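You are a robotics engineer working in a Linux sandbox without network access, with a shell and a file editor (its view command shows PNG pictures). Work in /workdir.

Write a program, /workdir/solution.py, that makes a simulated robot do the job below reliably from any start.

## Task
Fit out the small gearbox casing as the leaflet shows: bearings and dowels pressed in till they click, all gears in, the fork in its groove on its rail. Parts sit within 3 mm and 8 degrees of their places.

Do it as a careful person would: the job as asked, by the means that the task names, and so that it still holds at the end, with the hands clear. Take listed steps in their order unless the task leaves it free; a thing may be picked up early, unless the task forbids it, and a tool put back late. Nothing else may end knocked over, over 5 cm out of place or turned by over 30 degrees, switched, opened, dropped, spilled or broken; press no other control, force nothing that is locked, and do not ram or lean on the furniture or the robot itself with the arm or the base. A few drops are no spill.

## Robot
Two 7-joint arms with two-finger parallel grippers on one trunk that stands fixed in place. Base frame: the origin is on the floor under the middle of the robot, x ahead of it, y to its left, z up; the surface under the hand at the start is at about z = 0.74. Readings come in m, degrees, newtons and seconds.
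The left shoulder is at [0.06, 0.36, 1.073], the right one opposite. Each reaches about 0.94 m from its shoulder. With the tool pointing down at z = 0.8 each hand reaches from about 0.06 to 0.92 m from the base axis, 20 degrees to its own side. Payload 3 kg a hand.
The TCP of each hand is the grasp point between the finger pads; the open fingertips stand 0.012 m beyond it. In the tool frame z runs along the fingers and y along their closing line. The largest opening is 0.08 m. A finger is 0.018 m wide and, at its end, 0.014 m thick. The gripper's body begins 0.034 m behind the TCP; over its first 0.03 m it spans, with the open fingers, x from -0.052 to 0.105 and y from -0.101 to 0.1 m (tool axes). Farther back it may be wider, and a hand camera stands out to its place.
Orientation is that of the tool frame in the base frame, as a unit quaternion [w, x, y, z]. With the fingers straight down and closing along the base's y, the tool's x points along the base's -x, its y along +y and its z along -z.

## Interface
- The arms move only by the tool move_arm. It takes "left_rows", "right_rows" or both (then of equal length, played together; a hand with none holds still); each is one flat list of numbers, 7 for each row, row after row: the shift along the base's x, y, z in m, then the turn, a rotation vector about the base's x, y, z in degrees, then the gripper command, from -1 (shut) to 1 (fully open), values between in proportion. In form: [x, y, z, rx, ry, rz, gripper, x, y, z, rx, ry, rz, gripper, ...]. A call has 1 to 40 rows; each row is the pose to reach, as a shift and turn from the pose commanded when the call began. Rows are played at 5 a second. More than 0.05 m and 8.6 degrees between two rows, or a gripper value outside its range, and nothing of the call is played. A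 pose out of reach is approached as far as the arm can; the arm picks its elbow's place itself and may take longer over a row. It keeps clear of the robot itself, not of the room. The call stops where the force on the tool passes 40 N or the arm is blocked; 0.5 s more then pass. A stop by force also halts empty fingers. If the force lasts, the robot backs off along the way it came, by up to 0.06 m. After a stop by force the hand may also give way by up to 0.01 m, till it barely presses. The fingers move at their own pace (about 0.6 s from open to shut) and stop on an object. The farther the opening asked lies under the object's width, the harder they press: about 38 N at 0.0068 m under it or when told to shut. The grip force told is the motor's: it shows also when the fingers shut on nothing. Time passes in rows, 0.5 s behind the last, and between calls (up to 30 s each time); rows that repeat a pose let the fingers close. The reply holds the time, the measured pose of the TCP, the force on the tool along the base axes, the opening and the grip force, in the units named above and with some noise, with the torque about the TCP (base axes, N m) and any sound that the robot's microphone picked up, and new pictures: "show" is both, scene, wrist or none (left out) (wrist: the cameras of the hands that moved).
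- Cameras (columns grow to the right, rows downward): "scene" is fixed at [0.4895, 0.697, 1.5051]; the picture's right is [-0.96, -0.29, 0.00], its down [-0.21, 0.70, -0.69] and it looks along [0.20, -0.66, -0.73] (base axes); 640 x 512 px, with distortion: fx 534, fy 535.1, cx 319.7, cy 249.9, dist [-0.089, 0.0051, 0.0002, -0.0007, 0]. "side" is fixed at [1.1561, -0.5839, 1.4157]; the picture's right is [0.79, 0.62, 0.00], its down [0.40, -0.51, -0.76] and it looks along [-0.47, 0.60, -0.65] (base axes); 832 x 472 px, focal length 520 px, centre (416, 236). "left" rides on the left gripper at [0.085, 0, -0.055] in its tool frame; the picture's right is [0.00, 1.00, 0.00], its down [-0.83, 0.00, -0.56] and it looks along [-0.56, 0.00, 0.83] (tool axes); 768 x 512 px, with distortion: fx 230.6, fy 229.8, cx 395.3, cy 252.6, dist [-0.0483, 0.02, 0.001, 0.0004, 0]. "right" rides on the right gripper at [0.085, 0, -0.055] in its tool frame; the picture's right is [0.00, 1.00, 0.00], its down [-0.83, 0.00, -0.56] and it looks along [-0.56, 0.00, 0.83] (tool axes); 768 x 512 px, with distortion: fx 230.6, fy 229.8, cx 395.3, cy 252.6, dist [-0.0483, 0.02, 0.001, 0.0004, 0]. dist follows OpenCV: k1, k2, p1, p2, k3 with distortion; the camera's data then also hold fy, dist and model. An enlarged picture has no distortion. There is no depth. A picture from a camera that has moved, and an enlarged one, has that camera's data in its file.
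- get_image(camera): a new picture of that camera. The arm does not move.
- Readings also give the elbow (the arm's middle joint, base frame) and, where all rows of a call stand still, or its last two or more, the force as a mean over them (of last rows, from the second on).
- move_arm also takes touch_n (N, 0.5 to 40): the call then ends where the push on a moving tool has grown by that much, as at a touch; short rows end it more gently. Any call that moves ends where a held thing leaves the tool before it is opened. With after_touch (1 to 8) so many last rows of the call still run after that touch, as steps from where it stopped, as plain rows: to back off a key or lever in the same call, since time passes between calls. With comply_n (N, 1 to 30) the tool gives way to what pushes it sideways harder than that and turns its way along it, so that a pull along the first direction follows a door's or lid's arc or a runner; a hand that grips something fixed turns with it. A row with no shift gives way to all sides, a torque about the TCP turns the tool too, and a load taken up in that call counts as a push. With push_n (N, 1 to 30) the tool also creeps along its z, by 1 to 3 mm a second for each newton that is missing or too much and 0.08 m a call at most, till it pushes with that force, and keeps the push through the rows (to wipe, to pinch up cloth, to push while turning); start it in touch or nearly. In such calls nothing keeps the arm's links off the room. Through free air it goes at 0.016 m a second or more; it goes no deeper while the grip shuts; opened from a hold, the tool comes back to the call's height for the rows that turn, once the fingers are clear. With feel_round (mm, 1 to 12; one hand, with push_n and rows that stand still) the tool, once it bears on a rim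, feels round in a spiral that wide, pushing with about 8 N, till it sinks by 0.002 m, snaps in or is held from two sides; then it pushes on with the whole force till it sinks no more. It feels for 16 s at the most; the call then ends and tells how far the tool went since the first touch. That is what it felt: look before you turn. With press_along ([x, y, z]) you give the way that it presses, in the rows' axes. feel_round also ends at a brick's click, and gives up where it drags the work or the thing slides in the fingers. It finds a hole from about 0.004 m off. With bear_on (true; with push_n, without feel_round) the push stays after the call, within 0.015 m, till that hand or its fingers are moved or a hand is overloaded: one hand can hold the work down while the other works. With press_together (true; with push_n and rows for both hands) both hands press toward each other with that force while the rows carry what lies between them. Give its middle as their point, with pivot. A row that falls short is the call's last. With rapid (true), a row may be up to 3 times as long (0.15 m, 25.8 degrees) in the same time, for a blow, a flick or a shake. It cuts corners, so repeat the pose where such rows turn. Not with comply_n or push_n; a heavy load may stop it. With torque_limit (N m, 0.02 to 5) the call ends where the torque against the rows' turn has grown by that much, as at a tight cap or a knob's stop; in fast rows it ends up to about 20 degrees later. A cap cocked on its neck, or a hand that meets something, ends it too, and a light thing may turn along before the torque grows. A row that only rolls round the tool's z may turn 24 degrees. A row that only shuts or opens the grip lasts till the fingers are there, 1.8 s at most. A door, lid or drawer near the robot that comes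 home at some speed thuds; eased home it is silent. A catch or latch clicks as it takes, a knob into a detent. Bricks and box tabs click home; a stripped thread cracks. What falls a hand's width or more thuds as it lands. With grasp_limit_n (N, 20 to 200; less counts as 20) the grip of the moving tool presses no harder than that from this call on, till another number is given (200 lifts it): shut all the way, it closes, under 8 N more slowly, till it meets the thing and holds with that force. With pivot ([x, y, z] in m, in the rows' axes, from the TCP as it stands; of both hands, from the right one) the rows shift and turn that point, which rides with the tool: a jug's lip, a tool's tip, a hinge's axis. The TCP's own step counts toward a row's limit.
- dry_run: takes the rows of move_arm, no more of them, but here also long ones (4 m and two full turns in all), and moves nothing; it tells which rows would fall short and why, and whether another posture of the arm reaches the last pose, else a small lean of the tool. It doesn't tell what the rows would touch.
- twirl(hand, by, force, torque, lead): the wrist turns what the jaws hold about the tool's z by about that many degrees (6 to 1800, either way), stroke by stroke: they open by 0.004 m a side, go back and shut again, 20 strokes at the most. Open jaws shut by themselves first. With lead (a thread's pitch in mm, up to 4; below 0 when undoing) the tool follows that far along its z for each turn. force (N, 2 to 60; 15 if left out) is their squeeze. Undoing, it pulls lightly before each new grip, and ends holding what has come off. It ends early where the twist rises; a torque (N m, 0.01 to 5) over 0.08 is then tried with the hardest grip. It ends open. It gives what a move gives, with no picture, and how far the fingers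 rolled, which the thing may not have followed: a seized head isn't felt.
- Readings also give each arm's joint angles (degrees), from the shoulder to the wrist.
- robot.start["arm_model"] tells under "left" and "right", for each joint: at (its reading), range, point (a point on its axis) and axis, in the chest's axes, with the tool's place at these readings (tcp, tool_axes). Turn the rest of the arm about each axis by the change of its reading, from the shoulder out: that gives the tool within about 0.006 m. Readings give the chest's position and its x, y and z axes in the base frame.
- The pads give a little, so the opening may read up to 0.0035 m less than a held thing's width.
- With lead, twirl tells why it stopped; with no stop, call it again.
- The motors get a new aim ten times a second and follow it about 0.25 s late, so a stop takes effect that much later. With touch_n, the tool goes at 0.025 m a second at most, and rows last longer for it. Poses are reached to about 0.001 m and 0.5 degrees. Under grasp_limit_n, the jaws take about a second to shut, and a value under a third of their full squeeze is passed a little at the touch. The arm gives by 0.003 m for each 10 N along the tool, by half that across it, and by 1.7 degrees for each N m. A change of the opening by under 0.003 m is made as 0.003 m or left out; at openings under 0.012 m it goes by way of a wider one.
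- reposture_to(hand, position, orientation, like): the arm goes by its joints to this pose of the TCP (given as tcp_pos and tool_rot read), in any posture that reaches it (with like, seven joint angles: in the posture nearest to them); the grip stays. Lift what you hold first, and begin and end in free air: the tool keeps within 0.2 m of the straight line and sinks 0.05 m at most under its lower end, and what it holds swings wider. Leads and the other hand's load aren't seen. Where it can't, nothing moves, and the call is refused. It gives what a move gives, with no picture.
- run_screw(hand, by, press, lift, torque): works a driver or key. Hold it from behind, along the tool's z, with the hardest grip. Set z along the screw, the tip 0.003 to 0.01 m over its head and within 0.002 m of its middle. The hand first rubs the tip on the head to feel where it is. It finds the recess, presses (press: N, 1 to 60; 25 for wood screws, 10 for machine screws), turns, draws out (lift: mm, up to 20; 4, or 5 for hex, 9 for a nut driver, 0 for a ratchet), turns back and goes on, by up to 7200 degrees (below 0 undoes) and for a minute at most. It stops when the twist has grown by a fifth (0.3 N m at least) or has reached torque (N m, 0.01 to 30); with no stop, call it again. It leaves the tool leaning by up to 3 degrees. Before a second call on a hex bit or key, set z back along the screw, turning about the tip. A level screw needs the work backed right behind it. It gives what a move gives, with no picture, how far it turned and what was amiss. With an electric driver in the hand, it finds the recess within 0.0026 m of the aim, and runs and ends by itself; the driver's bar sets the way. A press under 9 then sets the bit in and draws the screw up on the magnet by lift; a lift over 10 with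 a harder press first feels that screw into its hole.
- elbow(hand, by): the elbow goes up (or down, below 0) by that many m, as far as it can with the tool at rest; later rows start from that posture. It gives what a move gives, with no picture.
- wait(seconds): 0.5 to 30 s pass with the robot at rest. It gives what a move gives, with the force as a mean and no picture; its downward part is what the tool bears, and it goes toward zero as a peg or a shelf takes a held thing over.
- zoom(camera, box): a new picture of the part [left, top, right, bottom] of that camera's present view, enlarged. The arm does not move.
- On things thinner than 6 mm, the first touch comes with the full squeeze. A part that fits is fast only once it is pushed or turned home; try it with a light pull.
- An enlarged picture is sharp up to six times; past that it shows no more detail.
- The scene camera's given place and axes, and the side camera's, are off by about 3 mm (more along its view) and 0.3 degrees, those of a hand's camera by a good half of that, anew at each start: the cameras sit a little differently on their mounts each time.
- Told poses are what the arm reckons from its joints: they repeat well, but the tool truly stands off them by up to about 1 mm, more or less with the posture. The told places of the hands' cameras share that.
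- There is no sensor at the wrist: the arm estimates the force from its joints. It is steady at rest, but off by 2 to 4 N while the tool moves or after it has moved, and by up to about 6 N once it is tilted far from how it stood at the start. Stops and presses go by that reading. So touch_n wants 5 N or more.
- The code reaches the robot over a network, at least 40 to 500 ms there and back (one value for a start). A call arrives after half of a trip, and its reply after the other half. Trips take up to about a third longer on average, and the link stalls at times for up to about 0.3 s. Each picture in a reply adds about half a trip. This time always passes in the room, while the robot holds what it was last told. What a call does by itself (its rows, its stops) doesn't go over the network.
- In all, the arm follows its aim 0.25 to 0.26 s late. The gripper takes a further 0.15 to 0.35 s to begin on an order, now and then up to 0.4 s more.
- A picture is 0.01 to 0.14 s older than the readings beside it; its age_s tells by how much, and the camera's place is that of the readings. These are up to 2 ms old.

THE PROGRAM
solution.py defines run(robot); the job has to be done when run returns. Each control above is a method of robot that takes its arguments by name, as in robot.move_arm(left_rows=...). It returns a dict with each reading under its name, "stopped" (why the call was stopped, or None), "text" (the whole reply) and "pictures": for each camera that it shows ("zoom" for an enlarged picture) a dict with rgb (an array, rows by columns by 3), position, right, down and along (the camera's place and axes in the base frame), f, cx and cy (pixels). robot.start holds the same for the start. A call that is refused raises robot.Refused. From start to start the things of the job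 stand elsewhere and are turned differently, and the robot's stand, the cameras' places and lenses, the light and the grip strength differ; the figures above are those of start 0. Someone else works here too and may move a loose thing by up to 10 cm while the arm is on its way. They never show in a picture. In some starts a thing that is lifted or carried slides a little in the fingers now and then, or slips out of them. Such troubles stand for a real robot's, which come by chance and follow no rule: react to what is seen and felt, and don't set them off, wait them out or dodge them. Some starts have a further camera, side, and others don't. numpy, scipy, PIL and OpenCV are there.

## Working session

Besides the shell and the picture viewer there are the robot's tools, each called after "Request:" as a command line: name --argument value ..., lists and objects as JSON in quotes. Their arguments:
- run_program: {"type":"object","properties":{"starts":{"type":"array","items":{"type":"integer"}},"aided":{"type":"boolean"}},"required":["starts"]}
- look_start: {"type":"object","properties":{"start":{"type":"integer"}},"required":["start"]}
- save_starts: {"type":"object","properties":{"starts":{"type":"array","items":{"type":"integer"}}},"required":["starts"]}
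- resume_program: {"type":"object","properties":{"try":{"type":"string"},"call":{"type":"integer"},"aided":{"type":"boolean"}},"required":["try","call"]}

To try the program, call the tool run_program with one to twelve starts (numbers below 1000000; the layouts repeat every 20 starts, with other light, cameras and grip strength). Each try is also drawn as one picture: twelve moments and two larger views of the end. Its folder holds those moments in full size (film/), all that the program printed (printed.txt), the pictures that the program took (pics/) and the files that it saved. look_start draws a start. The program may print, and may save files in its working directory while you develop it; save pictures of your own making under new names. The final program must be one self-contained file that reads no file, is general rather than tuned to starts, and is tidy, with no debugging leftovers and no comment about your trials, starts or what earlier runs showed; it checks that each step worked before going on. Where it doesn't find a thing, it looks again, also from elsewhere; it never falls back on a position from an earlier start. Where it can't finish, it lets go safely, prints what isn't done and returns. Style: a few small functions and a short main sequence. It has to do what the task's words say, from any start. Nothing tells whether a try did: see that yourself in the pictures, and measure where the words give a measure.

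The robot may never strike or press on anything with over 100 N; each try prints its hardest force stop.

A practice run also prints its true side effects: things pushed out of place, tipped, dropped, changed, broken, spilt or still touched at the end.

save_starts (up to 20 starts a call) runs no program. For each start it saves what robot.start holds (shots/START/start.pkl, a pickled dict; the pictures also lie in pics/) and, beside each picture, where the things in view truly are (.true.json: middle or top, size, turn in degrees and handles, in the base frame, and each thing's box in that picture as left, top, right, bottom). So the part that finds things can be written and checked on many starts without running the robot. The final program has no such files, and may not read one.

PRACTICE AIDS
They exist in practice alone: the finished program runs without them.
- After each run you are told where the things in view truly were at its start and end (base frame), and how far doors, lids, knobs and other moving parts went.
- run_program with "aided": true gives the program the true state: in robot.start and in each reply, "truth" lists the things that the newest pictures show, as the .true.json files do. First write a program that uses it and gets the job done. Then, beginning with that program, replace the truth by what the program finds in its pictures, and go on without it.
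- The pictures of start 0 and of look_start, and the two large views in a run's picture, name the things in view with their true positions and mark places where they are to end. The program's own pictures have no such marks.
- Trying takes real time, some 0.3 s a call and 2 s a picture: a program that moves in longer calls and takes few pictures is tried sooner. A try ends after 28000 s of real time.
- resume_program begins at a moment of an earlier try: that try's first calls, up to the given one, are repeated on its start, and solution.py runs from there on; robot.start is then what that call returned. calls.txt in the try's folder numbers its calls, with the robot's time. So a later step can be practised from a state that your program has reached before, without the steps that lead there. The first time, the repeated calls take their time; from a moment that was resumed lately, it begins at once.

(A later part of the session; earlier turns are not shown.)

```bash
cd /workdir && wc -l src/*.py && cat src/a_vision.py src/b_models.py
```

```text
  255 src/a_vision.py
  192 src/b_models.py
  174 src/c_detect.py
  201 src/d_arm.py
  151 src/e_plan.py
  205 src/f_bench.py
  278 src/g_work.py
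   36 src/h_main.py
   70 src/z_debug.py
 1562 total
"""Fits out the small gearbox casing. Lengths are in mm and angles in degrees, in the base frame."""
import contextlib
import functools
import itertools
from typing import NamedTuple

import cv2
import numpy as np
from scipy.spatial.transform import Rotation

UP = np.array([0.0, 0.0, 1.0])
CAMERA_AT = np.array([85.0, 0.0, -55.0])
CAMERA_AXES = np.array([[0, 1, 0], [-0.82693, 0, -0.56231], [-0.56231, 0, 0.82693]])


def unit(v):
    return v / np.maximum(np.linalg.norm(v, axis=-1, keepdims=True), 1e-9)


def turn(rotvec):
    return Rotation.from_rotvec(np.array(rotvec, float), degrees=True).as_matrix()


class Trouble(Exception):
    """A step has not worked out."""


class Pose:
    """A rigid placement; calling it maps local points to the outer frame."""

    def __init__(self, pos=(0, 0, 0), rot=np.eye(3)):
        self.pos, self.rot = np.array(pos, float), np.array(rot, float)

    def __call__(self, pts):
        return np.asarray(pts, float) @ self.rot.T + self.pos

    def __mul__(self, other):
        return Pose(self(other.pos), self.rot @ other.rot)

    def inv(self):
        return Pose(-self.pos @ self.rot, self.rot.T)

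    def shifted(self, by):
        return Pose(self.pos + by, self.rot)

    def raised(self, by):
        return self.shifted(by * UP)

    def angle_to(self, other):
        return float(np.degrees(Rotation.from_matrix(self.rot.T @ other.rot).magnitude()))

    @property
    def yaw(self):
        return float(np.degrees(np.arctan2(self.rot[1, 0], self.rot[0, 0])))

    @property
    def axis(self):
        return self.rot[:, 2]

    @property
    def tilt(self):
        return float(np.degrees(np.arccos(np.clip(self.rot[2, 2], -1, 1))))


def circle(r, z, weight=1, dark=0, x=0, y=0):
    """Edge samples: rows of point, tangent, weight and dark side (1 inside, -1 outside, 0 either)."""
    a = np.linspace(0, 2 * np.pi, int(np.clip(3 * r, 16, 64)), endpoint=False)
    c, s, one = np.cos(a), np.sin(a), np.ones_like(a)
    return np.c_[x + r * c, y + r * s, z * one, -s, c, 0 * a, weight * one, dark * one]


def line(a, b, weight=1, dark=0, step=2):
    a, b = np.array(a, float), np.array(b, float)
    n = max(1, round(np.linalg.norm(b - a) / step))
    return np.c_[a + np.outer((np.arange(n) + 0.5) / n, b - a), np.tile([*unit(b - a), weight, dark], (n, 1))]


def spaced(first, last, step):
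    return np.linspace(first, last, 1 + int(np.ceil(abs(last - first) / step)))


def disc(radius, z, step, filled):
    return np.array([(r * np.cos(a), r * np.sin(a), z) for r in (spaced(0, radius, step) if filled else [radius])
                     for a in spaced(0, 2 * np.pi, step / max(r, 0.1))])


def placed(edges, pose):
    return np.c_[pose(edges[:, :3]), edges[:, 3:6] @ pose.rot.T, edges[:, 6:]]


def contrast(change, dark):
    """How much a change of log colour looks like an edge with that dark side."""
    r, g, b = change[..., 0], change[..., 1], change[..., 2]
    mean = (r + g + b) / 3
    return np.sqrt(mean ** 2 + (r - g) ** 2 + (b - g) ** 2) * (mean * dark >= 0)


class View:
    """A picture without distortion and the camera that took it."""

    def __init__(self, picture, eye_fix=np.zeros(3)):
        self.rgb = np.ascontiguousarray(picture['rgb'])
        self.f, self.centre = picture['f'], np.array([picture['cx'], picture['cy']])
        self.axes = Rotation.from_matrix([picture[k] for k in ('right', 'down', 'along')]).as_matrix()
        rot = self.axes.T @ CAMERA_AXES
        self.tool = Pose(1000 * np.array(picture['position']) - rot @ CAMERA_AT, rot)
        self.eye = self.tool(CAMERA_AT + eye_fix)
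        self.log = np.log(self.rgb.astype(np.float32) + 20)
        self.blurs = {}

    def project(self, pts):
        q = (pts - self.eye) @ self.axes.T
        return (self.centre + self.f * q[..., :2] / np.maximum(q[..., 2:], 1)).astype(np.float32)

    def scale(self, point):
        """Pixels for each mm at that point."""
        return self.f / max((point - self.eye) @ self.axes[2], 1)

    def shows(self, pts):
        uv = self.project(pts)
        return np.all((uv > 3) & (uv < np.array(self.rgb.shape[1::-1]) - 4), axis=-1)

    def ground_point(self, uv, z):
        ray = np.append((np.array(uv) - self.centre) / self.f, 1) @ self.axes
        return self.eye + ray * (z - self.eye[2]) / min(ray[2], -1e-3)

    def blurred(self, sigma):
        level = max(0, round(2 * np.log2(sigma / 0.8)))
        if level not in self.blurs:
            self.blurs[level] = cv2.GaussianBlur(self.log, (0, 0), 0.8 * 2 ** (level / 2))
        return self.blurs[level]

    def colours(self):
        """How grey, red and bronze each pixel is, as against the wood around."""
        r, g, b = cv2.split(cv2.GaussianBlur(np.log(self.rgb.astype(np.float32) + 3), (0, 0), 1.2))
        warm = r - b - np.percentile((r - b)[::4, ::4], 70)
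        red = np.clip((r - 2 * g + b - 0.3) / 0.3, 0, 1)
        dark = np.clip((np.median(g[::4, ::4]) - g - 0.6) / 0.3, 0, 0.5) * (1 - red)
        yellow = np.clip((g - b - np.median((g - b)[::4, ::4]) - 0.3) / 0.3, 0, 1) * (1 - red)
        return {'grey': np.maximum(np.clip((-warm - 0.13) / 0.15, 0, 1), dark), 'red': red,
                'bronze': np.maximum(yellow, np.clip((g - np.log(205)) / 0.1, 0, 1), dtype=np.float32)}

    def sample(self, image, pts):
        return cv2.remap(image, self.project(pts), None, cv2.INTER_LINEAR, borderMode=cv2.BORDER_REPLICATE)

    def lengths(self, edges):
        """What share of its length each edge sample shows."""
        return np.linalg.norm(np.cross(edges[:, 3:6], unit(edges[:, :3] - self.eye)), axis=1)

    def find_edges(self, edges, reach):
        """For each edge sample: the way across it, how far off the picture's edge lies, and its clearness."""
        pts, tangents = edges[:, :3], edges[:, 3:6]
        across = unit(np.cross(pts - self.eye, tangents))
        scale = self.scale(pts.mean(0))
        step = max(reach / 5, 0.5 / scale)
        offsets = np.arange(-12, 13) * step
        blurred = self.blurred(0.8 * step * scale)
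        rays = pts[:, None] + offsets[:, None] * across[:, None]
        profile = sum(self.sample(blurred, rays + k * tangents[:, None]) for k in (-0.4, 0, 0.4)) / 3
        slope = contrast(profile[:, 2:] - profile[:, :-2], edges[:, 7:])
        before, here, after = slope[:, :-2], slope[:, 1:-1], slope[:, 2:]
        clear = here / (here + 0.06) * (here >= before) * (here >= after)
        best = np.arange(len(pts)), (clear * np.exp(-0.5 * (offsets[2:-2] / (6 * step)) ** 2)).argmax(1)
        nudge = 0.5 * (before - after)[best] / np.minimum((before - 2 * here + after)[best], -1e-6)
        return across, offsets[2:-2][best[1]] + step * np.clip(nudge, -1, 1), clear[best]

    def sweep(self, edges, reach):
        """The shift across the line of sight, within reach, that lays the edge samples best on the picture."""
        middle = edges[:, :3].mean(0)
        step = max(reach / 10, 0.3)
        sight = unit(middle - self.eye)
        side = unit(np.cross(self.axes[1], sight))
        shifts = np.mgrid[-reach:reach + 0.01:step, -reach:reach + 0.01:step].reshape(2, -1).T
        shifts = shifts @ np.array([side, np.cross(sight, side)])
        across = step * 0.8 * unit(np.cross(edges[:, :3] - self.eye, edges[:, 3:6]))
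        blurred = self.blurred(0.6 * step * self.scale(middle))
        pts = edges[:, :3] + shifts[:, None]
        slope = contrast(self.sample(blurred, pts + across) - self.sample(blurred, pts - across), edges[:, 7])
        return shifts[(slope / (slope + 0.25) @ edges[:, 6]).argmax()]

    def visible(self, shape, pose, screens=()):
        """The shape's edge samples that are in the picture and not behind one of the screens."""
        edges = placed(shape.outline(pose.inv()(self.eye)), pose)
        edges = edges[self.shows(edges[:, :3])]
        for screen, at in screens:
            edges = edges[~screen.hides(at.inv()(edges[:, :3]), at.inv()(self.eye))]
        return edges


class Shape:
    """Upright cylinders (radius, foot, top, edge weight, x, y) with further edges drawn on them."""

    def __init__(self, solids, marks=(), dark=0):
        self.solids = np.array([(*s, 0, 0)[:6] for s in solids], float)
        self.dark = dark
        rims = [circle(r, z, w, 0, x, y) for r, *ends, w, x, y in self.solids if w for z in ends]
        self.edges = np.vstack([*rims, *marks])
        self.height = self.solids[:, 2].max()
        self.skin = np.vstack([circle(r, z, x=x, y=y)[:, :3] for r, foot, top, _, x, y in self.solids
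                               for z in np.linspace(foot, top, 2 + int((top - foot) / 6))])

    def cloud(self, step):
        """Points all over the surface, about a step apart."""
        return np.vstack([(x, y, 0) + disc(r, z, step, filled=z in (foot, top)) for r, foot, top, _, x, y in self.solids
                          for z in spaced(foot, top, step)])

    def hides(self, pts, eye):
        r, foot, top, _, x, y = self.solids.T[:, :, None]
        dx, dy, dz = (eye - pts).T + 1e-9
        px, py = pts[:, 0] - x, pts[:, 1] - y
        one, other = (foot + 0.1 - pts[:, 2]) / dz, (top - 0.1 - pts[:, 2]) / dz
        enter, leave = np.maximum(np.minimum(one, other), 0), np.minimum(np.maximum(one, other), 1)
        t = np.clip(-(px * dx + py * dy) / (dx * dx + dy * dy), enter, leave)
        return ((enter < leave) & (np.hypot(px + t * dx, py + t * dy) < r - 0.15)).any(0)

    def outline(self, eye):
        edges = [self.edges]
        for r, foot, top, weight, x, y in self.solids:
            away = np.hypot(eye[0] - x, eye[1] - y)
            if weight and away > r and top - foot > 3:
                for side in (-1, 1):
                    a = np.arctan2(eye[1] - y, eye[0] - x) + side * np.arccos(r / away)
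                    at = x + r * np.cos(a), y + r * np.sin(a)
                    edges.append(line((*at, foot), (*at, top), weight, side * self.dark))
        edges = np.vstack(edges)
        return edges[~self.hides(edges[:, :3], eye)]


def fit(views, shape, pose, spread, frame=None, screens=(), reaches=(1.2, 0.7, 0.4, 0.3)):
    """Refines a pose on the pictures' edges; spread says how far it may be off along and about the frame's axes.

    Returns the pose and the share of the shape's edges that the pictures bear out.
    """
    frame = frame or Pose(pose((0, 0, shape.height / 2)))
    now, x = pose, np.zeros(6)
    for reach in reaches:
        rows = []
        for view in views:
            edges = view.visible(shape, now, screens)
            if len(edges) > 5:
                across, off, clear = view.find_edges(edges, reach)
                lever = np.radians(np.cross(edges[:, :3] - frame.pos, across))
                slopes = np.c_[across @ frame.rot, lever @ frame.rot]
                blur = max(0.5 * reach, 0.7 / view.scale(frame.pos))
                rows.append(np.c_[slopes, off + slopes @ x, clear, edges[:, 6], blur / edges[:, 6]])
        if not rows:
            return pose, 0
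        rows = np.vstack(rows)
        slopes, (off, clear, weight, slack) = rows[:, :6], rows[:, 6:].T
        for _ in range(5):
            agree = clear / (1 + ((off - slopes @ x) / slack) ** 2)
            weighted = slopes.T * agree / (2 * slack) ** 2
            x = np.linalg.solve(weighted @ slopes + np.diag(1 / np.square(spread)), weighted @ off)
        now = frame * Pose(x[:3], turn(x[3:])) * frame.inv() * pose
    return now, float(agree @ weight / weight.sum())


class Fork(Shape):
    """The selector fork: a hub, and a two-pronged plate that points along x."""

    HALF = [(8.5, 6.2), (23.5, 11), (34.5, 20), (50, 20), (50, 15.5), (46.5, 13.3), (37, 13.3), (28.5, 6), (28.5, 0)]
    UNDER, OVER = 12.6, 17.6

    def __init__(self):
        plate = [(r, self.UNDER, self.OVER, 0, x, k * y) for r, x, y in
                 ((6, 14, 0), (7.5, 21, 0), (3, 29, 11), (3, 35, 15.5), (3, 41, 16.6), (3, 47, 17)) for k in (1, -1)]
        corners = self.HALF + [(x, -y) for x, y in self.HALF[-2::-1]]
        self.rim = np.vstack([line((*a, 0), (*b, 0)) for a, b in zip(corners, corners[1:])])
        super().__init__([(10.35, 0.85, 27.1, 1)] + plate,
                         [circle(6.2, 28.1), circle(5.3, 27, dark=1), placed(self.rim, Pose(self.OVER * UP))])

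    def outline(self, eye):
        facing = (np.cross(UP, self.rim[:, 3:6]) * (eye - self.rim[:, :3])).sum(1) > 0
        under = placed(self.rim[facing], Pose(self.UNDER * UP))
        return np.vstack([super().outline(eye), under[~self.hides(under[:, :3], eye)]])


class Kind:
    """A kind of part.

    Its colour shows at the core's rings (radius, height, x). A good fit from afar reaches the usual quality. It can
    rest at the tilts given, and at the odd ones after a fall. It is gripped with the TCP at that height on its axis, where it has that width.
    """

    def __init__(self, name, shape, colour, core, usual, tilts, odd_tilts, grip, width, fill=0.7, two_way=False):
        self.name, self.shape, self.colour, self.usual = name, shape, colour, usual
        self.tilts, self.odd_tilts = tilts, odd_tilts
        self.grip, self.width, self.fill, self.two_way = grip, width, fill, two_way
        self.core = np.vstack([circle(r, z, x=x)[::3, :3] for r, z, x in [(*c, 0)[:3] for c in core]])
        self.rim = shape.skin[np.hypot(*shape.skin[:, :2].T).argmax()]
        self.cloud = shape.cloud(1.5)
        self.size = np.ptp(self.cloud, axis=0).max()


BIG_BEARING = Kind(
    'red bearing',
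    Shape([(19.96, 0.8, 11, 0.6)], [circle(16.5, 11.1), circle(12, 11.25), circle(8.5, 11.25), circle(19.2, 12, 0.6)]),
    'red', core=[(14.2, 11.2)], usual=0.62, tilts=(0, 22, 45), odd_tilts=(68, 90),
    grip=17.5, width=40, fill=0.4, two_way=True)
SMALL_BEARING = Kind(
    'small bearing',
    Shape([(15.95, 0.7, 9, 0.6)],
          [circle(13, 9.05, dark=1), circle(9, 9.25, dark=-1), circle(6, 9.25), circle(15.2, 10.05, 0.6)]),
    'grey', core=[(11, 9.2)], usual=0.6, tilts=(0, 22, 45), odd_tilts=(68, 90),
    grip=16.5, width=32, fill=0.4, two_way=True)
MAGNET = Kind(
    'ring magnet', Shape([(10.93, 0.8, 9.25, 1)], [circle(4.4, 9.25)], dark=1),
    'grey', core=[(8, 10)], usual=0.64, tilts=(0, 30), odd_tilts=(60, 90), grip=14.5, width=22, two_way=True)
REVERSE_GEAR = Kind(
    'reverse gear', Shape([(17, 0, 12, 0.3)], [circle(13, 12, dark=-1), circle(7.9, 12, dark=1), circle(5.3, 12)]),
    'grey', core=[(6.6, 12), (15, 12)], usual=0.68, tilts=(0, 22, 45), odd_tilts=(68, 90),
    grip=14.5, width=33.5, fill=0.4, two_way=True)
WHEEL = Kind(
    'final drive wheel',
    Shape([(8.1, 0, 19, 1), (11.5, 19, 22.5, 1), (39.3, 23.8, 37.9, 0.3), (12.95, 38.6, 47.2, 1),
           (9.03, 48.5, 70.5, 0.7)], [circle(8.15, 72, 0.7)]),
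    'grey', core=[(20, 37), (34, 37)], usual=0.53, tilts=(0, 18, 38), odd_tilts=(9, 28, 55, 72, 90, 112, 134), grip=66, width=18)
LAYSHAFT = Kind(
    'layshaft',
    Shape([(5.6, 0, 19, 1), (7.5, 19, 22, 0), (13, 22.5, 39, 0.3), (29.3, 42.5, 53.1, 0.3), (6.97, 53.8, 74.4, 1)],
          [circle(6.15, 75.7)]),
    'grey', core=[(13, 52), (24, 52)], usual=0.51, tilts=(0, 20, 60), odd_tilts=(10, 33, 47, 75, 90, 114, 138), grip=70, width=14)
DRIVE_SHAFT = Kind(
    'drive shaft',
    Shape([(5.6, 0, 19, 1), (8.5, 19, 39, 1), (16.9, 39, 53.9, 0.3), (9, 54, 59, 0), (17.95, 59.5, 62.9, 1),
           (12.5, 63, 72, 0.5), (17.95, 71.9, 75.1, 1), (7.47, 76.5, 100.5, 0.7)], [circle(6.65, 101.8, 0.7)]),
    'grey', core=[(12, 74), (3, 62), (3, 90)], usual=0.44, tilts=(0, 86), odd_tilts=(15, 30, 45, 60, 73, 100),
    grip=93, width=15, fill=0.5)
FORK = Kind(
    'selector fork', Fork(),
    'bronze', core=[(7, 26), (5, 16, 20), (1, 16, 26)], usual=0.55, tilts=(0, 18, 34), odd_tilts=(-18, -36, 55),
    grip=24, width=21, fill=0.5)
RAIL = Kind(
    'selector rail', Shape([(5, 1, 88.9, 1)], [circle(3.9, 0), circle(3.9, 90.4)]),
    'grey', core=[(2, 89)], usual=0.5, tilts=(0, 90), odd_tilts=(15, 30, 45, 60, 75), grip=86, width=10, two_way=True)
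DOWEL = Kind(
    'dowel', Shape([(4.9, 0.95, 21.05, 1)], [circle(3.9, 0), circle(3.9, 22)], dark=1),
    'grey', core=[(2, 6), (2, 16)], usual=0.55, tilts=(0, 90), odd_tilts=(30, 60), grip=18, width=10, two_way=True)

# The casing's frame lies on the table under the middle bearing seat, with y toward the big seat.
TABLE_Z = 740.0
BIG_SEAT, MIDDLE_SEAT, THIRD_SEAT = (0, 51.9), (0, -0.05), (0, -46.15)
RAIL_BOSS, POST, PIN = (0, -88.2), (34.03, -46.2), (-42.95, -22.1)
NEAR_BOSS, FAR_BOSS, RIBS = (-55.95, -104.15), (62.15, 85.7), [(-48, -95), (52, 80)]
LUGS = [(-75.8, -17.8), (-64, 42.35), (-40.3, 97.55), (17.15, 110.4), (69.6, 8.3), (71.4, -52.3), (36, -102.05),
        (-17.4, -119.2), (-59.4, -74.75)]
WALL = [(-71, -25), (-66, 10), (-58, 55), (-45, 82), (-20, 100), (5, 105), (28, 96), (45, 75), (53, 45), (60, 0),
        (66, -35), (58, -62), (30, -98), (10, -116), (-8, -118), (-25, -104), (-56, -66), (-68, -45)]
RINGS = [(BIG_SEAT, 20.25), (MIDDLE_SEAT, 16.27), (THIRD_SEAT, 16.27)]
CASING = Shape(
    [(9.5, 12, 71.3, 0, *RAIL_BOSS), (8, 12, 60.4, 0, *POST), (4.8, 60, 78, 0, *POST), (3.6, 28, 40, 0, *PIN)]
    + [(9.5, 12, 55.2, 0, *at) for at in (NEAR_BOSS, FAR_BOSS)] + [(6.5, 12, 55.5, 0, *at) for at in LUGS]
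    + [(6, 12, 52, 0, *at) for at in RIBS] + [(r + 4, 20, 36, 0, *at) for at, r in RINGS],
    [circle(r, z, weight, dark, *at) for places, z, outer, inner in (
        (LUGS, 55.65, 6.55, 3.1), ([NEAR_BOSS, FAR_BOSS], 55.3, 9.45, 5.33), ([RAIL_BOSS], 71.35, 9.5, 5.25))
     for at in places for r, weight, dark in ((outer, 0.7, 0), (inner, 1, 1))]
    + [circle(r + more, 36.2, weight, 0, *at) for at, r in RINGS for more, weight in ((0, 0.8), (4.05, 0.5))]
    + [circle(4.05, 78.6, 1, 0, *POST), circle(2.9, 40.25, 1, 0, *PIN)])
# The board and what is fixed on it: x and y limits, and the height of the top.
FIXTURES = [(-165, 95, -325, 315, 12), (-135, 65, 135, 305, 33), (-140, -50, -295, -255, 20),
            (50.5, 59.5, -284.5, -275.5, 26)]
# The leaflet: its foot's x (likely, nearest), y limits, lean and height.
LEAFLET = (150, 110, -350, 220, 0.73, 265)


class Seat(NamedTuple):
    """A place for a part in the casing's frame.

    The part's foot enters at the mouth's height and comes to rest at the foot's. A press fit goes further in from there.
    """

    name: str
    kind: Kind
    at: tuple
    foot: float
    mouth: float
    press: float = 0

    @property
    def pose(self):
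        return Pose((*self.at, self.foot), turn(90 * UP))


JOB = [Seat('red bearing', BIG_BEARING, BIG_SEAT, 28.7, 36.2, press=0.7),
       Seat('middle bearing', SMALL_BEARING, MIDDLE_SEAT, 30.7, 36.2, press=0.7),
       Seat('third bearing', SMALL_BEARING, THIRD_SEAT, 30.7, 36.2, press=0.7),
       Seat('ring magnet', MAGNET, PIN, 28, 40.2),
       Seat('final drive wheel', WHEEL, BIG_SEAT, 21.5, 40),
       Seat('layshaft', LAYSHAFT, MIDDLE_SEAT, 21.5, 40),
       Seat('reverse gear', REVERSE_GEAR, POST, 60.6, 78.6),
       Seat('drive shaft', DRIVE_SHAFT, THIRD_SEAT, 21.5, 40),
       Seat('selector fork', FORK, RAIL_BOSS, 71.8, 79),
       Seat('selector rail', RAIL, RAIL_BOSS, 32, 100),
       Seat('far dowel', DOWEL, FAR_BOSS, 49.3, 55.3, press=3.3),
       Seat('near dowel', DOWEL, NEAR_BOSS, 49.3, 55.3, press=3.3)]
# Holes where a part can be stood to take it anew.
STANDS = [Seat('near boss', DOWEL, NEAR_BOSS, 49.3, 55.3), Seat('wheel hole', WHEEL, (-90, 250), 13.5, 33),
          Seat('rail hole', RAIL, (-95, 160), 12, 33)]
STANDS += [Seat('shaft hole', kind, at, 13.5, 33) for kind in (LAYSHAFT, DRIVE_SHAFT) for at in ((15, 170), (25, 260))]


def in_casing(pts, margin=0):
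    """Which of these points of the casing's frame lie within its wall, seen from above."""
    corners = np.array(WALL, float)
    sides = unit(np.roll(corners, -1, 0) - corners)
    offsets = pts[..., None, :2] - corners
    return (sides[:, 0] * offsets[..., 1] - sides[:, 1] * offsets[..., 0] < margin).all(-1)


def on_bench(point):
    """Whether a part could lie at that point of the casing's frame: within reach and not on the leaflet."""
    return np.abs(point[:2]).max() < 640 and not (point[0] > LEAFLET[0] + 20 and LEAFLET[2] < point[1] < LEAFLET[3])


def ground(casing, pts):
    """The height of what is fixed under these points."""
    local = casing.inv()(pts)
    x, y = local[..., 0], local[..., 1]
    height = 20.0 * in_casing(local)
    for x0, x1, y0, y1, top in FIXTURES:
        height = np.maximum(height, top * ((x0 <= x) & (x <= x1) & (y0 <= y) & (y <= y1)))
    return casing.pos[2] + height


def box_points(x0, x1, y1, z0, z1, step):
    """Points on the sides and the far end of a box in the tool frame that reaches from y = 0 to y1."""
    box = np.stack(np.meshgrid(spaced(x0, x1, step), spaced(0, y1, step), spaced(z0, z1, step)), -1).reshape(-1, 3)
    return box[((box == (x0, y1, z1)) | (box == (x1, y1, z1))).any(1)]


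@functools.cache
def hand_points(opening):
    """Points on the hand in the tool frame: tapering fingers, body, the box on it, camera, its bracket and wrist."""
    finger = box_points(-9, 9, 14.5, -34, 12, 3)
    finger[:, 1] = opening / 2 + finger[:, 1] * (1 + (12 - finger[:, 2]) / 55)
    half = np.vstack([finger, box_points(-23, 23, 101, -110, -34, 10), box_points(-52, -23, 35, -110, -42, 10),
                      box_points(60, 105, 25, -90, -47, 10), box_points(23, 60, 20, -110, -60, 10),
                      box_points(-48, 48, 40, -260, -80, 16)])
    return np.vstack([half, half * (1, -1, 1)])


@functools.cache
def hand_screen(opening):
    """The hand as a shape that hides things from its camera."""
    finger = [(4.5, -6, 11, x, out) for out in (4, 10.5) for x in (-5, 5)] + [(11, -22, -6, 0, 13), (11, -36, -22, 0, 17)]
    return Shape([(r, z0, z1, 0, x, k * (opening / 2 + out)) for k in (1, -1) for r, z0, z1, x, out in finger]
                 + [(24, -110, -34, 0, 0, y) for y in range(-80, 81, 20)], [circle(1, 0)])
```

```bash
cd /workdir && cat src/c_detect.py src/d_arm.py
```

```text
def find_casing(view):
    """The casing's pose from its grey outline and then its edges, and how well the picture bears it out."""
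    cells = np.mgrid[-380:381:2, -380:381:2]
    middle = view.ground_point(np.array(view.rgb.shape[1::-1]) / 2, TABLE_Z + 50)
    plane = middle + np.stack([*cells, 0 * cells[0]], -1)
    grey = view.sample(view.colours()['grey'], plane) * view.shows(plane)
    patch = np.stack([*np.mgrid[-150:151:2, -150:151:2], np.zeros((151, 151))], -1)
    tries = []
    for yaw in range(-180, 180, 5):
        local = patch @ turn(yaw * UP)
        template = (2.0 * in_casing(local, 3) - in_casing(local, 25)).astype(np.float32)
        _, score, _, (j, i) = cv2.minMaxLoc(cv2.matchTemplate(grey, template, cv2.TM_CCORR))
        tries.append((score, yaw, plane[i + 75, j + 75] - 50 * UP))
    results = []
    for _, yaw, pos in sorted(tries, key=lambda t: -t[0])[:5]:
        pose = Pose(pos, turn(yaw * UP))
        pose = pose.shifted(view.sweep(view.visible(CASING, pose), 10))
        results.append(fit([view], CASING, pose, (6, 6, 3, 0.2, 0.2, 4), reaches=(3, 2, 1.4, 1, 0.7)))
    return max(results, key=lambda r: r[1])


class Part:
    """A part where it was seen; a score near 1 is as good a match as is usual for its kind."""

    def __init__(self, kind, pose, score=1.0):
        self.kind, self.pose, self.score = kind, pose, score

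    @property
    def middle(self):
        return self.pose(self.kind.core.mean(0))

    def covers(self, other, eye):
        """Whether this part stands in the same place of a picture as the other."""
        pts = other.pose(other.kind.core)
        behind = self.pose.inv()(pts + 150 * unit(pts - eye))
        return self.kind.shape.hides(behind, self.pose.inv()(eye)).mean() > 0.4


class Finder:
    """Looks for loose parts in a picture laid flat on the bench: spots by colour, poses by edge direction, a fit."""

    CELL, SPAN, LEAST = 1.2, 14, 0.65

    def __init__(self, view, casing, around, radius):
        self.view, self.casing, self.around, self.radius = view, casing, around, radius
        self.colours, half = view.colours(), int((radius + 70) / self.CELL)
        self.corner = np.array([*(around[:2] - half * self.CELL), casing.pos[2] + 20])
        rows, columns = np.mgrid[:2 * half, :2 * half]
        plane = self.corner + self.CELL * np.dstack([rows, columns, 0 * rows])
        shown = view.shows(plane).astype(np.float32)
        log = view.sample(view.blurred(0.7 * self.CELL * view.scale(around)), plane)
        gx, gy = cv2.Sobel(log, -1, 0, 1, scale=0.25), cv2.Sobel(log, -1, 1, 0, scale=0.25)
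        slopes = shown * [contrast(gx * np.cos(a) + gy * np.sin(a), 0) for a in np.arange(8) * np.pi / 8]
        self.busy = (slopes / (slopes + 0.25)).max(0)
        layers = [cv2.GaussianBlur(cv2.dilate(self.busy * (s / (slopes.max(0) + 1e-6)) ** 4, np.ones((2, 2))),
                                   (0, 0), 0.7, borderType=cv2.BORDER_REPLICATE) for s in slopes]
        self.masks = {name: shown * view.sample(mask, plane) for name, mask in self.colours.items()}
        layers = np.concatenate([layers - 0.5 * np.mean(layers, 0), list(self.masks.values())]).astype(np.float32)
        padded = np.pad(layers, ((0, 0), (self.SPAN, self.SPAN), (self.SPAN, self.SPAN)))
        self.windows = np.lib.stride_tricks.sliding_window_view(padded, (2 * self.SPAN + 1,) * 2, (1, 2))

    def at_height(self, pts, z):
        """The points at that height that lie on the same lines of sight."""
        eye = self.view.eye
        return eye + (pts - eye) * (z - eye[2]) / np.minimum(pts[..., 2:] - eye[2], -1)

    def cells(self, pts):
        return (self.at_height(pts, self.corner[2]) - self.corner)[..., :2] / self.CELL

    def windows_at(self, layer, pts):
        return self.windows[(layer, *np.clip(np.rint(self.cells(pts)).astype(int), 0, len(self.busy) - 1).T)]

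    def spots(self, colour):
        """The middles of coloured patches with edges in them, large ones first."""
        mask = self.masks[colour] * np.clip(cv2.GaussianBlur(self.busy, (0, 0), 8) / 0.15, 0, 1) ** 2
        spots = []
        for sigma, least in ((20, 0.3), (11, 0.13), (6, 0.25), (2.5, 0.3)):
            level = cv2.GaussianBlur(mask, (0, 0), sigma)
            for cell in np.argwhere((level == cv2.dilate(level, np.ones((15, 15)))) & (level > least)):
                spot = self.corner + self.CELL * np.append(cell, 0)
                if np.linalg.norm((spot - self.around)[:2]) < self.radius + 20 and all(
                        np.linalg.norm(spot - other) > 9 for other in spots):
                    spots.append(spot)
        return spots

    def guesses(self, kind, tilt, spot):
        """The resting poses with that tilt that put the part's coloured core on the spot."""
        levels = set(np.round(ground(self.casing, spot + 18 * circle(1, 0)[::4, :3]), 1))
        core = kind.core.mean(0)
        reach = kind.rim[0] if kind is FORK else abs(np.sin(np.radians(tilt))) * (kind.shape.height / 2 + 14)
        count = max(8, int(reach)) if reach else 1
        for yaw in np.arange(count) * (180 if kind.two_way and tilt == 90 else 360) / count:
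            rot = turn(yaw * UP) @ turn((0, tilt, 0))
            rise = (rot @ core)[2] - (kind.shape.skin @ rot[2]).min()
            for level in levels:
                yield Pose(self.at_height(spot, level + rise) - rot @ core, rot)

    def match(self, kind, pose):
        """Slides a guess over the picture; returns its best score and pose."""
        core = pose(kind.core)
        filled = self.windows_at(8 + list(self.masks).index(kind.colour), core).mean(0) / kind.fill
        edges = self.view.visible(kind.shape, pose) if filled.max() > 0.7 else []
        if len(edges) < 20:
            return 0, pose
        along = self.cells(edges[:, :3] + edges[:, 3:6]) - self.cells(edges[:, :3])
        layer = np.round(np.arctan2(along[:, 0], -along[:, 1]) / np.pi * 8).astype(int) % 8
        weight = (np.sqrt(edges[:, 6]) * np.linalg.norm(along, axis=1)).astype(np.float32)
        score = np.tensordot(weight / weight.sum(), self.windows_at(layer, edges[:, :3]), 1) * np.minimum(filled, 1)
        shift = self.CELL * np.append(np.subtract(np.unravel_index(score.argmax(), score.shape), self.SPAN), 0)
        middle = core.mean(0)
        pose = pose.shifted(self.at_height(self.at_height(middle, self.corner[2]) + shift, middle[2]) - middle)
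        skin = pose(kind.shape.skin[::3])
        rests = abs((skin[:, 2] - ground(self.casing, skin)).min()) < 4
        return score.max() * (1 if rests else 0.9), pose

    def confirm(self, kind, pose):
        """Fits a pose and scores it by its colour and its edges, with those of each direction counting alike."""
        view = self.view
        pose, quality = fit([view], kind.shape, pose, (3, 3, 3, *[300 / kind.size] * 3), reaches=(1.8, 1.2, 0.8, 0.8))
        if quality < 0.5 * kind.usual:
            return Part(kind, pose, 0)
        edges = view.visible(kind.shape, pose)
        across, off, clear = view.find_edges(edges, 0.8)
        agree = clear / (1 + (off * edges[:, 6] / max(0.4, 0.7 / view.scale(pose.pos))) ** 2)
        weight = edges[:, 6] * view.lengths(edges)
        group = np.rint(np.arctan2(*view.axes[:2] @ across.T) / np.pi * 4).astype(int) % 4
        even = np.mean(np.bincount(group, agree * weight, 4) / (np.bincount(group, weight, 4) + 0.5))
        filled = view.sample(self.colours[kind.colour], pose(kind.core)[None]).mean()
        return Part(kind, pose, min(quality, 1.25 * even) / kind.usual * min(filled / kind.fill, 1))

    def evidence(self, part):
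        """How much of the picture a part explains."""
        length = self.view.lengths(self.view.visible(part.kind.shape, part.pose)).sum()
        return (min(part.score, 1.05) - 0.55) * length ** 0.6

    def on_casing(self, spot):
        """Whether the casing itself shows at that spot."""
        rim, foot, eye = self.casing.inv()([*self.at_height(spot, self.casing.pos[2] + np.c_[[55, 25]]), self.view.eye])
        return in_casing(rim, 4) or in_casing(foot) or CASING.hides(foot[None], eye)[0]

    def again(self, hints):
        """The parts that are looked for just where they were or may be."""
        return [self.confirm(hint.kind, self.match(hint.kind, hint.pose)[1]) for hint in hints
                if self.view.shows(hint.middle)]

    def search(self, kinds, known, fallen):
        """Candidates of those kinds besides the known parts. Fallen ones may lie any way up, and in the casing."""
        found = []
        for colour in sorted({kind.colour for kind in kinds}):
            for spot in self.spots(colour):
                probe = Part(DOWEL, Pose(spot - DOWEL.core.mean(0)))
                if any(part.covers(probe, self.view.eye) for part in known + found if part.score > 0.95):
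                    continue
                if colour == 'grey' and not fallen and self.on_casing(spot):
                    continue
                for kind in (k for k in kinds if k.colour == colour):
                    best = [max((self.match(kind, pose) for pose in self.guesses(kind, tilt, spot)), key=lambda m: m[0])
                            for tilt in kind.tilts + kind.odd_tilts * fallen]
                    least = max(0.15, 0.8 * max(score for score, _ in best))
                    found += [self.confirm(kind, pose) for score, pose in best if score > least]
        return found

    def choose(self, found, fitted):
        """The candidates that best explain the picture and are seen whole."""
        view, kept = self.view, []
        for part in sorted((p for p in found if p.score > self.LEAST), key=self.evidence, reverse=True):
            if not any(other.covers(part, view.eye) or part.covers(other, view.eye) for other in kept) and not any(
                    other.covers(part, view.eye) for other in fitted):
                kept.append(part)
        return [part for part in kept if view.shows(part.pose(part.kind.shape.skin)).all()
                and np.linalg.norm((part.middle - self.around)[:2]) < self.radius
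                and on_bench(self.casing.inv()(part.middle))]


DOWN = np.diag([-1.0, 1, -1])
ZOOM_WIDE, ZOOM_FINGERS = (175, 28, 615, 321), (245, 250, 545, 450)
PLAIN_POSTURE = [-18, -40, 0, 162, 0, 58, -18]
JOINT_MARGINS = [(35, 25, 35, 60, 35, 35, 35), (35, 25, 35, 12, 35, 35, 35)]
# Edges of a fully open finger's pad, in the tool frame, and their dark sides.
PAD_EDGES = [((8.25, 49.75, 7.68), (8.34, 49.71, -4.73), -1), ((7.12, 48.39, -5.64), (-8.31, 48.32, -5.69), -1),
             ((-9.4, 47.31, -5.32), (-9.06, 40.38, -5.28), -1), ((8.2, 47.74, 10.01), (8.13, 39.44, 9.81), 1)]


def tool_rot(coords):
    """The tool's axes from the last three of: x, y, z, lean about x and y, and yaw."""
    coords = np.asarray(coords, float)
    return turn(coords[..., 3:] * (1, 1, 0)) @ turn(coords[..., 5:] * UP) @ DOWN


class Arm:
    """One arm: its readings, motions, camera, and how comfortably it reaches a pose."""

    def __init__(self, robot, side):
        self.robot, self.side, self.sign = robot, side, 1 if side == 'left' else -1
        model = robot.start['arm_model'][side]
        chest = Pose(1000 * np.array(robot.start['chest position']), np.transpose(robot.start['chest axes']))
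        self.joints = list(zip(np.array(model['axis']) @ chest.rot.T, chest(1000 * np.array(model['point']))))
        self.zero, self.limits = np.array(model['at']), np.array(model['range']).T
        self.home = chest * Pose(1000 * np.array(model['tcp']), np.transpose(model['tool_axes']))
        self.shoulder = self.joints[0][1]
        self.rest = Pose(self.shoulder + (300, 100 * self.sign, -50), DOWN)
        self.lens = robot.get_image(camera=side)['pictures'][side]
        self.biases = [View(self.lens).tool.pos - 1000 * np.array(robot.start[side + '_tcp_pos'])]
        self.eye_fix, self.opening, self.clicked, self.plan, self.shunned = np.zeros(3), 80.0, False, None, []
        self.read(robot.start)

    def read(self, reply, aim=None):
        """Takes in the readings. They are coarser than the arm's moves, so an aim that they bear out is kept."""
        own = {name.removeprefix(self.side + '_'): value for name, value in reply.items()}
        self.told, self.angles, self.force = 1000 * np.array(own['tcp_pos']), own['joint angles'], own['ft_force']
        self.width, self.squeeze = 1000 * own['grip_width'], own['grasp_force']
        self.pose = Pose(self.told + np.median(self.biases[-9:], 0),
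                         Rotation.from_quat(np.roll(own['tool_rot'], -1)).as_matrix())
        if aim and np.linalg.norm(aim.pos - self.pose.pos) < 1 and not reply['stopped']:
            self.pose.pos = aim.pos
        if aim and aim.angle_to(self.pose) < 1.3:
            self.pose.rot = aim.rot
        if aim and 'out of reach' in reply['text']:
            self.shunned.append(aim)
        self.clicked |= any(sound in reply['text'].partition('heard:')[2] for sound in ('snap', 'click'))
        self.reply = reply  #D

    def coords(self, pose):
        """Position, lean and yaw of a tool pose, with the yaw counted within the wrist's range."""
        across = np.cross(-UP, pose.axis)
        lean = unit(across) * np.degrees(np.arctan2(np.linalg.norm(across), -pose.axis[2]))
        yaw = Pose(rot=turn(-lean) @ pose.rot @ DOWN).yaw
        middle = self.middle_yaw(pose.pos)
        return np.array([*pose.pos, *lean[:2], middle + (yaw - middle + 180) % 360 - 180])

    def middle_yaw(self, pos):
        out = pos - self.shoulder
        return np.degrees(np.arctan2(out[..., 1], out[..., 0])) - 45 * self.sign

    def forward(self, angles):
        """The TCP, the tool's axes and the Jacobian for each row of joint angles."""
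        rot, pos, axes, points = np.tile(np.eye(3), (len(angles), 1, 1)), np.zeros(3), [], []
        for (axis, point), angle in zip(self.joints, (angles - self.zero).T):
            axes.append(rot @ axis)
            points.append(rot @ point + pos)
            rot = rot @ turn(np.outer(angle, axis))
            pos = points[-1] - rot @ point
        tcp = rot @ self.home.pos + pos
        return tcp, rot @ self.home.rot, np.dstack([np.cross(axes, tcp - points) / 300, axes]).transpose(1, 2, 0)

    def rehearse(self, goals, height=TABLE_Z + 180, starts=None, angles=None):
        """Works out the way up to a height, across and down to each goal, with the joints moving as little as may be.

        Gives each way's strain, which is 0 where the joints keep well off their limits and far over 1 out of reach, and
        the joint angles at its end.
        """
        first, last = np.broadcast_arrays(*(np.array([self.coords(p) for p in poses])
                                            for poses in (starts or [self.pose], goals)))
        angles = np.zeros((len(last), 7)) + (self.angles if angles is None else angles)
        up, across = (c + np.outer(np.maximum(height - c[:, 2], 0), np.eye(6)[2]) for c in (first, last))
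        legs = (first, up, 4), (up, across, 19), (across, last, 5), (last, last, 3)
        nearness = []
        for aims in np.concatenate([np.linspace(*leg)[1:] for leg in legs]):
            tcp, rot, jacobian = self.forward(angles)
            twist = Rotation.from_matrix(tool_rot(aims) @ rot.swapaxes(1, 2)).as_rotvec()
            error = np.c_[(aims[:, :3] - tcp) / 300, twist]
            square = jacobian @ jacobian.swapaxes(1, 2) + 0.001 * np.eye(6)
            step = jacobian.swapaxes(1, 2) @ np.linalg.solve(square, error[..., None])
            angles = np.clip(angles + np.degrees(step[..., 0]), *self.limits)
            nearness.append(1 - (np.abs(angles[:, None] - self.limits) / JOINT_MARGINS).min((1, 2)))
        wound = np.abs(last[:, 5] - self.middle_yaw(last[:, :3])) / 35 - 3.9
        flipping = np.clip(np.abs(angles[:, 4]) / 45 - 1, 0, 2) * (angles[:, 5] < 25)
        strain = 6 * np.clip(np.max([nearness[-1], 2 * np.max(nearness[3:], 0) - 1, wound], 0), 0, 2) ** 3
        strain += 2 * flipping + 300 * np.clip(np.linalg.norm(error, axis=1) - 0.005, 0, 1)
        for pose in self.shunned:
            strain += np.linalg.norm((last - self.coords(pose)) / (90, 90, 90, 15, 15, 45), axis=1) < 1
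        return strain, angles

    def effort(self, pose):
        """A small cost for the way to a pose."""
        change = self.coords(pose) - self.coords(self.pose)
        return np.linalg.norm(change[:3]) / 1500 + np.linalg.norm(change[3:]) / 400

    def way(self, start, end, step):
        """The poses after start up to end, at most a step and 7 degrees apart."""
        first, change = self.coords(start), self.coords(end) - self.coords(start)
        count = int(np.ceil(max(np.linalg.norm(change[:3]) / step, np.linalg.norm(change[3:]) / 7, 1)))
        return [Pose(c[:3], tool_rot(c)) for c in first + np.outer(np.arange(1, count + 1) / count, change)]

    def play(self, poses, **options):
        """Plays one row for each pose; tells whether it ran to the end."""
        rows = [[*(p.pos - self.pose.pos) / 1000, *Rotation.from_matrix(p.rot @ self.pose.rot.T).as_rotvec(degrees=True),
                 np.clip(self.opening / 40 - 1, -1, 1)] for p in poses]
        reply = self.robot.move_arm(**{self.side + '_rows': np.ravel(rows).tolist()}, **options)
        self.read(reply, poses[-1])
        log_play(self, poses, options)  #D
        return not reply['stopped']

    def move(self, *stops, step=40, **options):
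        """Goes through these poses and comes to rest; tells whether nothing stopped it."""
        poses = [p for start, end in zip((self.pose, *stops), stops) for p in self.way(start, end, step)] + [stops[-1]]
        return all(self.play(poses[i:i + 18], **options) for i in range(0, len(poses), 18))

    def at(self, pose, slack):
        return np.linalg.norm(pose.pos - self.pose.pos) < slack and self.pose.angle_to(pose) < slack

    def go(self, *stops, step=40):
        """Goes through these poses and takes out what error is left at the last."""
        if not self.move(*stops, step=step):
            raise Trouble('the hand was stopped on its way')
        if not self.at(stops[-1], 1) and not (self.move(stops[-1], step=10) and self.at(stops[-1], 4)):
            raise Trouble('the hand did not get where it was to go')

    def twisted(self):
        return abs(self.angles[2]) > 60

    def untwist(self):
        """Takes up a plain posture at the rest pose, if there is a way to it."""
        orientation = np.roll(Rotation.from_matrix(self.rest.rot).as_quat(), 1).tolist()
        with contextlib.suppress(self.robot.Refused):
            self.read(self.robot.reposture_to(hand=self.side, position=(self.rest.pos / 1000).tolist(),
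                                              orientation=orientation, like=PLAIN_POSTURE))
        note('untwisted', self.side, self.angles)  #D

    def lower(self, pose, step=2):
        """Goes slowly till it is there or meets something; tells whether it got there."""
        free = self.force
        for _ in range(4):
            before = self.pose
            if self.move(pose, step=step, touch_n=12) or self.at(before, 1.5) or self.let_slip():
                break
            if np.linalg.norm(np.subtract(self.force, free)) > 8:
                break
        return self.at(pose, 1.5)

    def let_slip(self):
        return self.plan is not None and self.width < 3

    def set_opening(self, opening):
        """Opens or shuts the fingers and waits till they are there."""
        self.opening = opening
        for _ in range(3):
            self.play([self.pose] * 2)
            if abs(self.width - opening) < 2.5 or opening == 0 and self.squeeze > 15:
                break

    def picture(self, box):
        view = View(self.robot.zoom(camera=self.side, box=[float(v) for v in box])['pictures']['zoom'], self.eye_fix)
        self.pose = view.tool
        self.biases.append(view.tool.pos - self.told)
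        return view

    def look(self, pts, margin=8):
        """An enlarged picture that takes in these points."""
        seen = (self.pose.inv()(pts) - CAMERA_AT) @ CAMERA_AXES.T
        depth = np.maximum(seen[:, 2:], 10)
        uv = (self.lens['cx'], self.lens['cy']) + self.lens['f'] * seen[:, :2] / depth
        pad, size = self.lens['f'] * margin / depth.mean(), np.array(self.lens['rgb'].shape[1::-1])
        half = np.array([1.5, 1]) * np.clip(((np.ptp(uv, axis=0) / 2 + pad) / (1.5, 1)).max(), 43, 170)
        middle = np.clip((uv.min(0) + uv.max(0)) / 2, half, size - half)
        return self.picture((*(middle - half), *(middle + half)))

    def calibrate(self):
        """Finds how the camera sits from where it sees the open fingers; tells whether it saw them well."""
        self.eye_fix = np.zeros(3)
        view = self.picture(ZOOM_FINGERS)
        pads = [placed(np.vstack([line(np.multiply(a, (1, k, 1)), np.multiply(b, (1, k, 1)), 1, k * dark, step=1.2)
                                  for a, b, dark in PAD_EDGES]), view.tool) for k in (1, -1)]
        sights = [unit(pad[:, :3].mean(0) - view.eye) for pad in pads]
        shift = np.linalg.lstsq(np.vstack([np.eye(3) - np.outer(s, s) for s in sights]),
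                                np.hstack([view.sweep(pad, 6) for pad in pads]), rcond=None)[0]
        for reach in (0.6, 0.4, 0.3, 0.3):
            across, off, clear = view.find_edges(placed(np.vstack(pads), Pose(shift)), reach)
            weight = clear / (1 + (2 * off / reach) ** 2)
            shift += np.linalg.lstsq(across * weight[:, None], off * weight, rcond=None)[0]
        self.eye_fix = -shift @ view.tool.rot
        note('calib', self.side, self.eye_fix, [w.mean() for w in np.split(weight, 2)])  #D
        return min(w.mean() for w in np.split(weight, 2)) > 0.45
```

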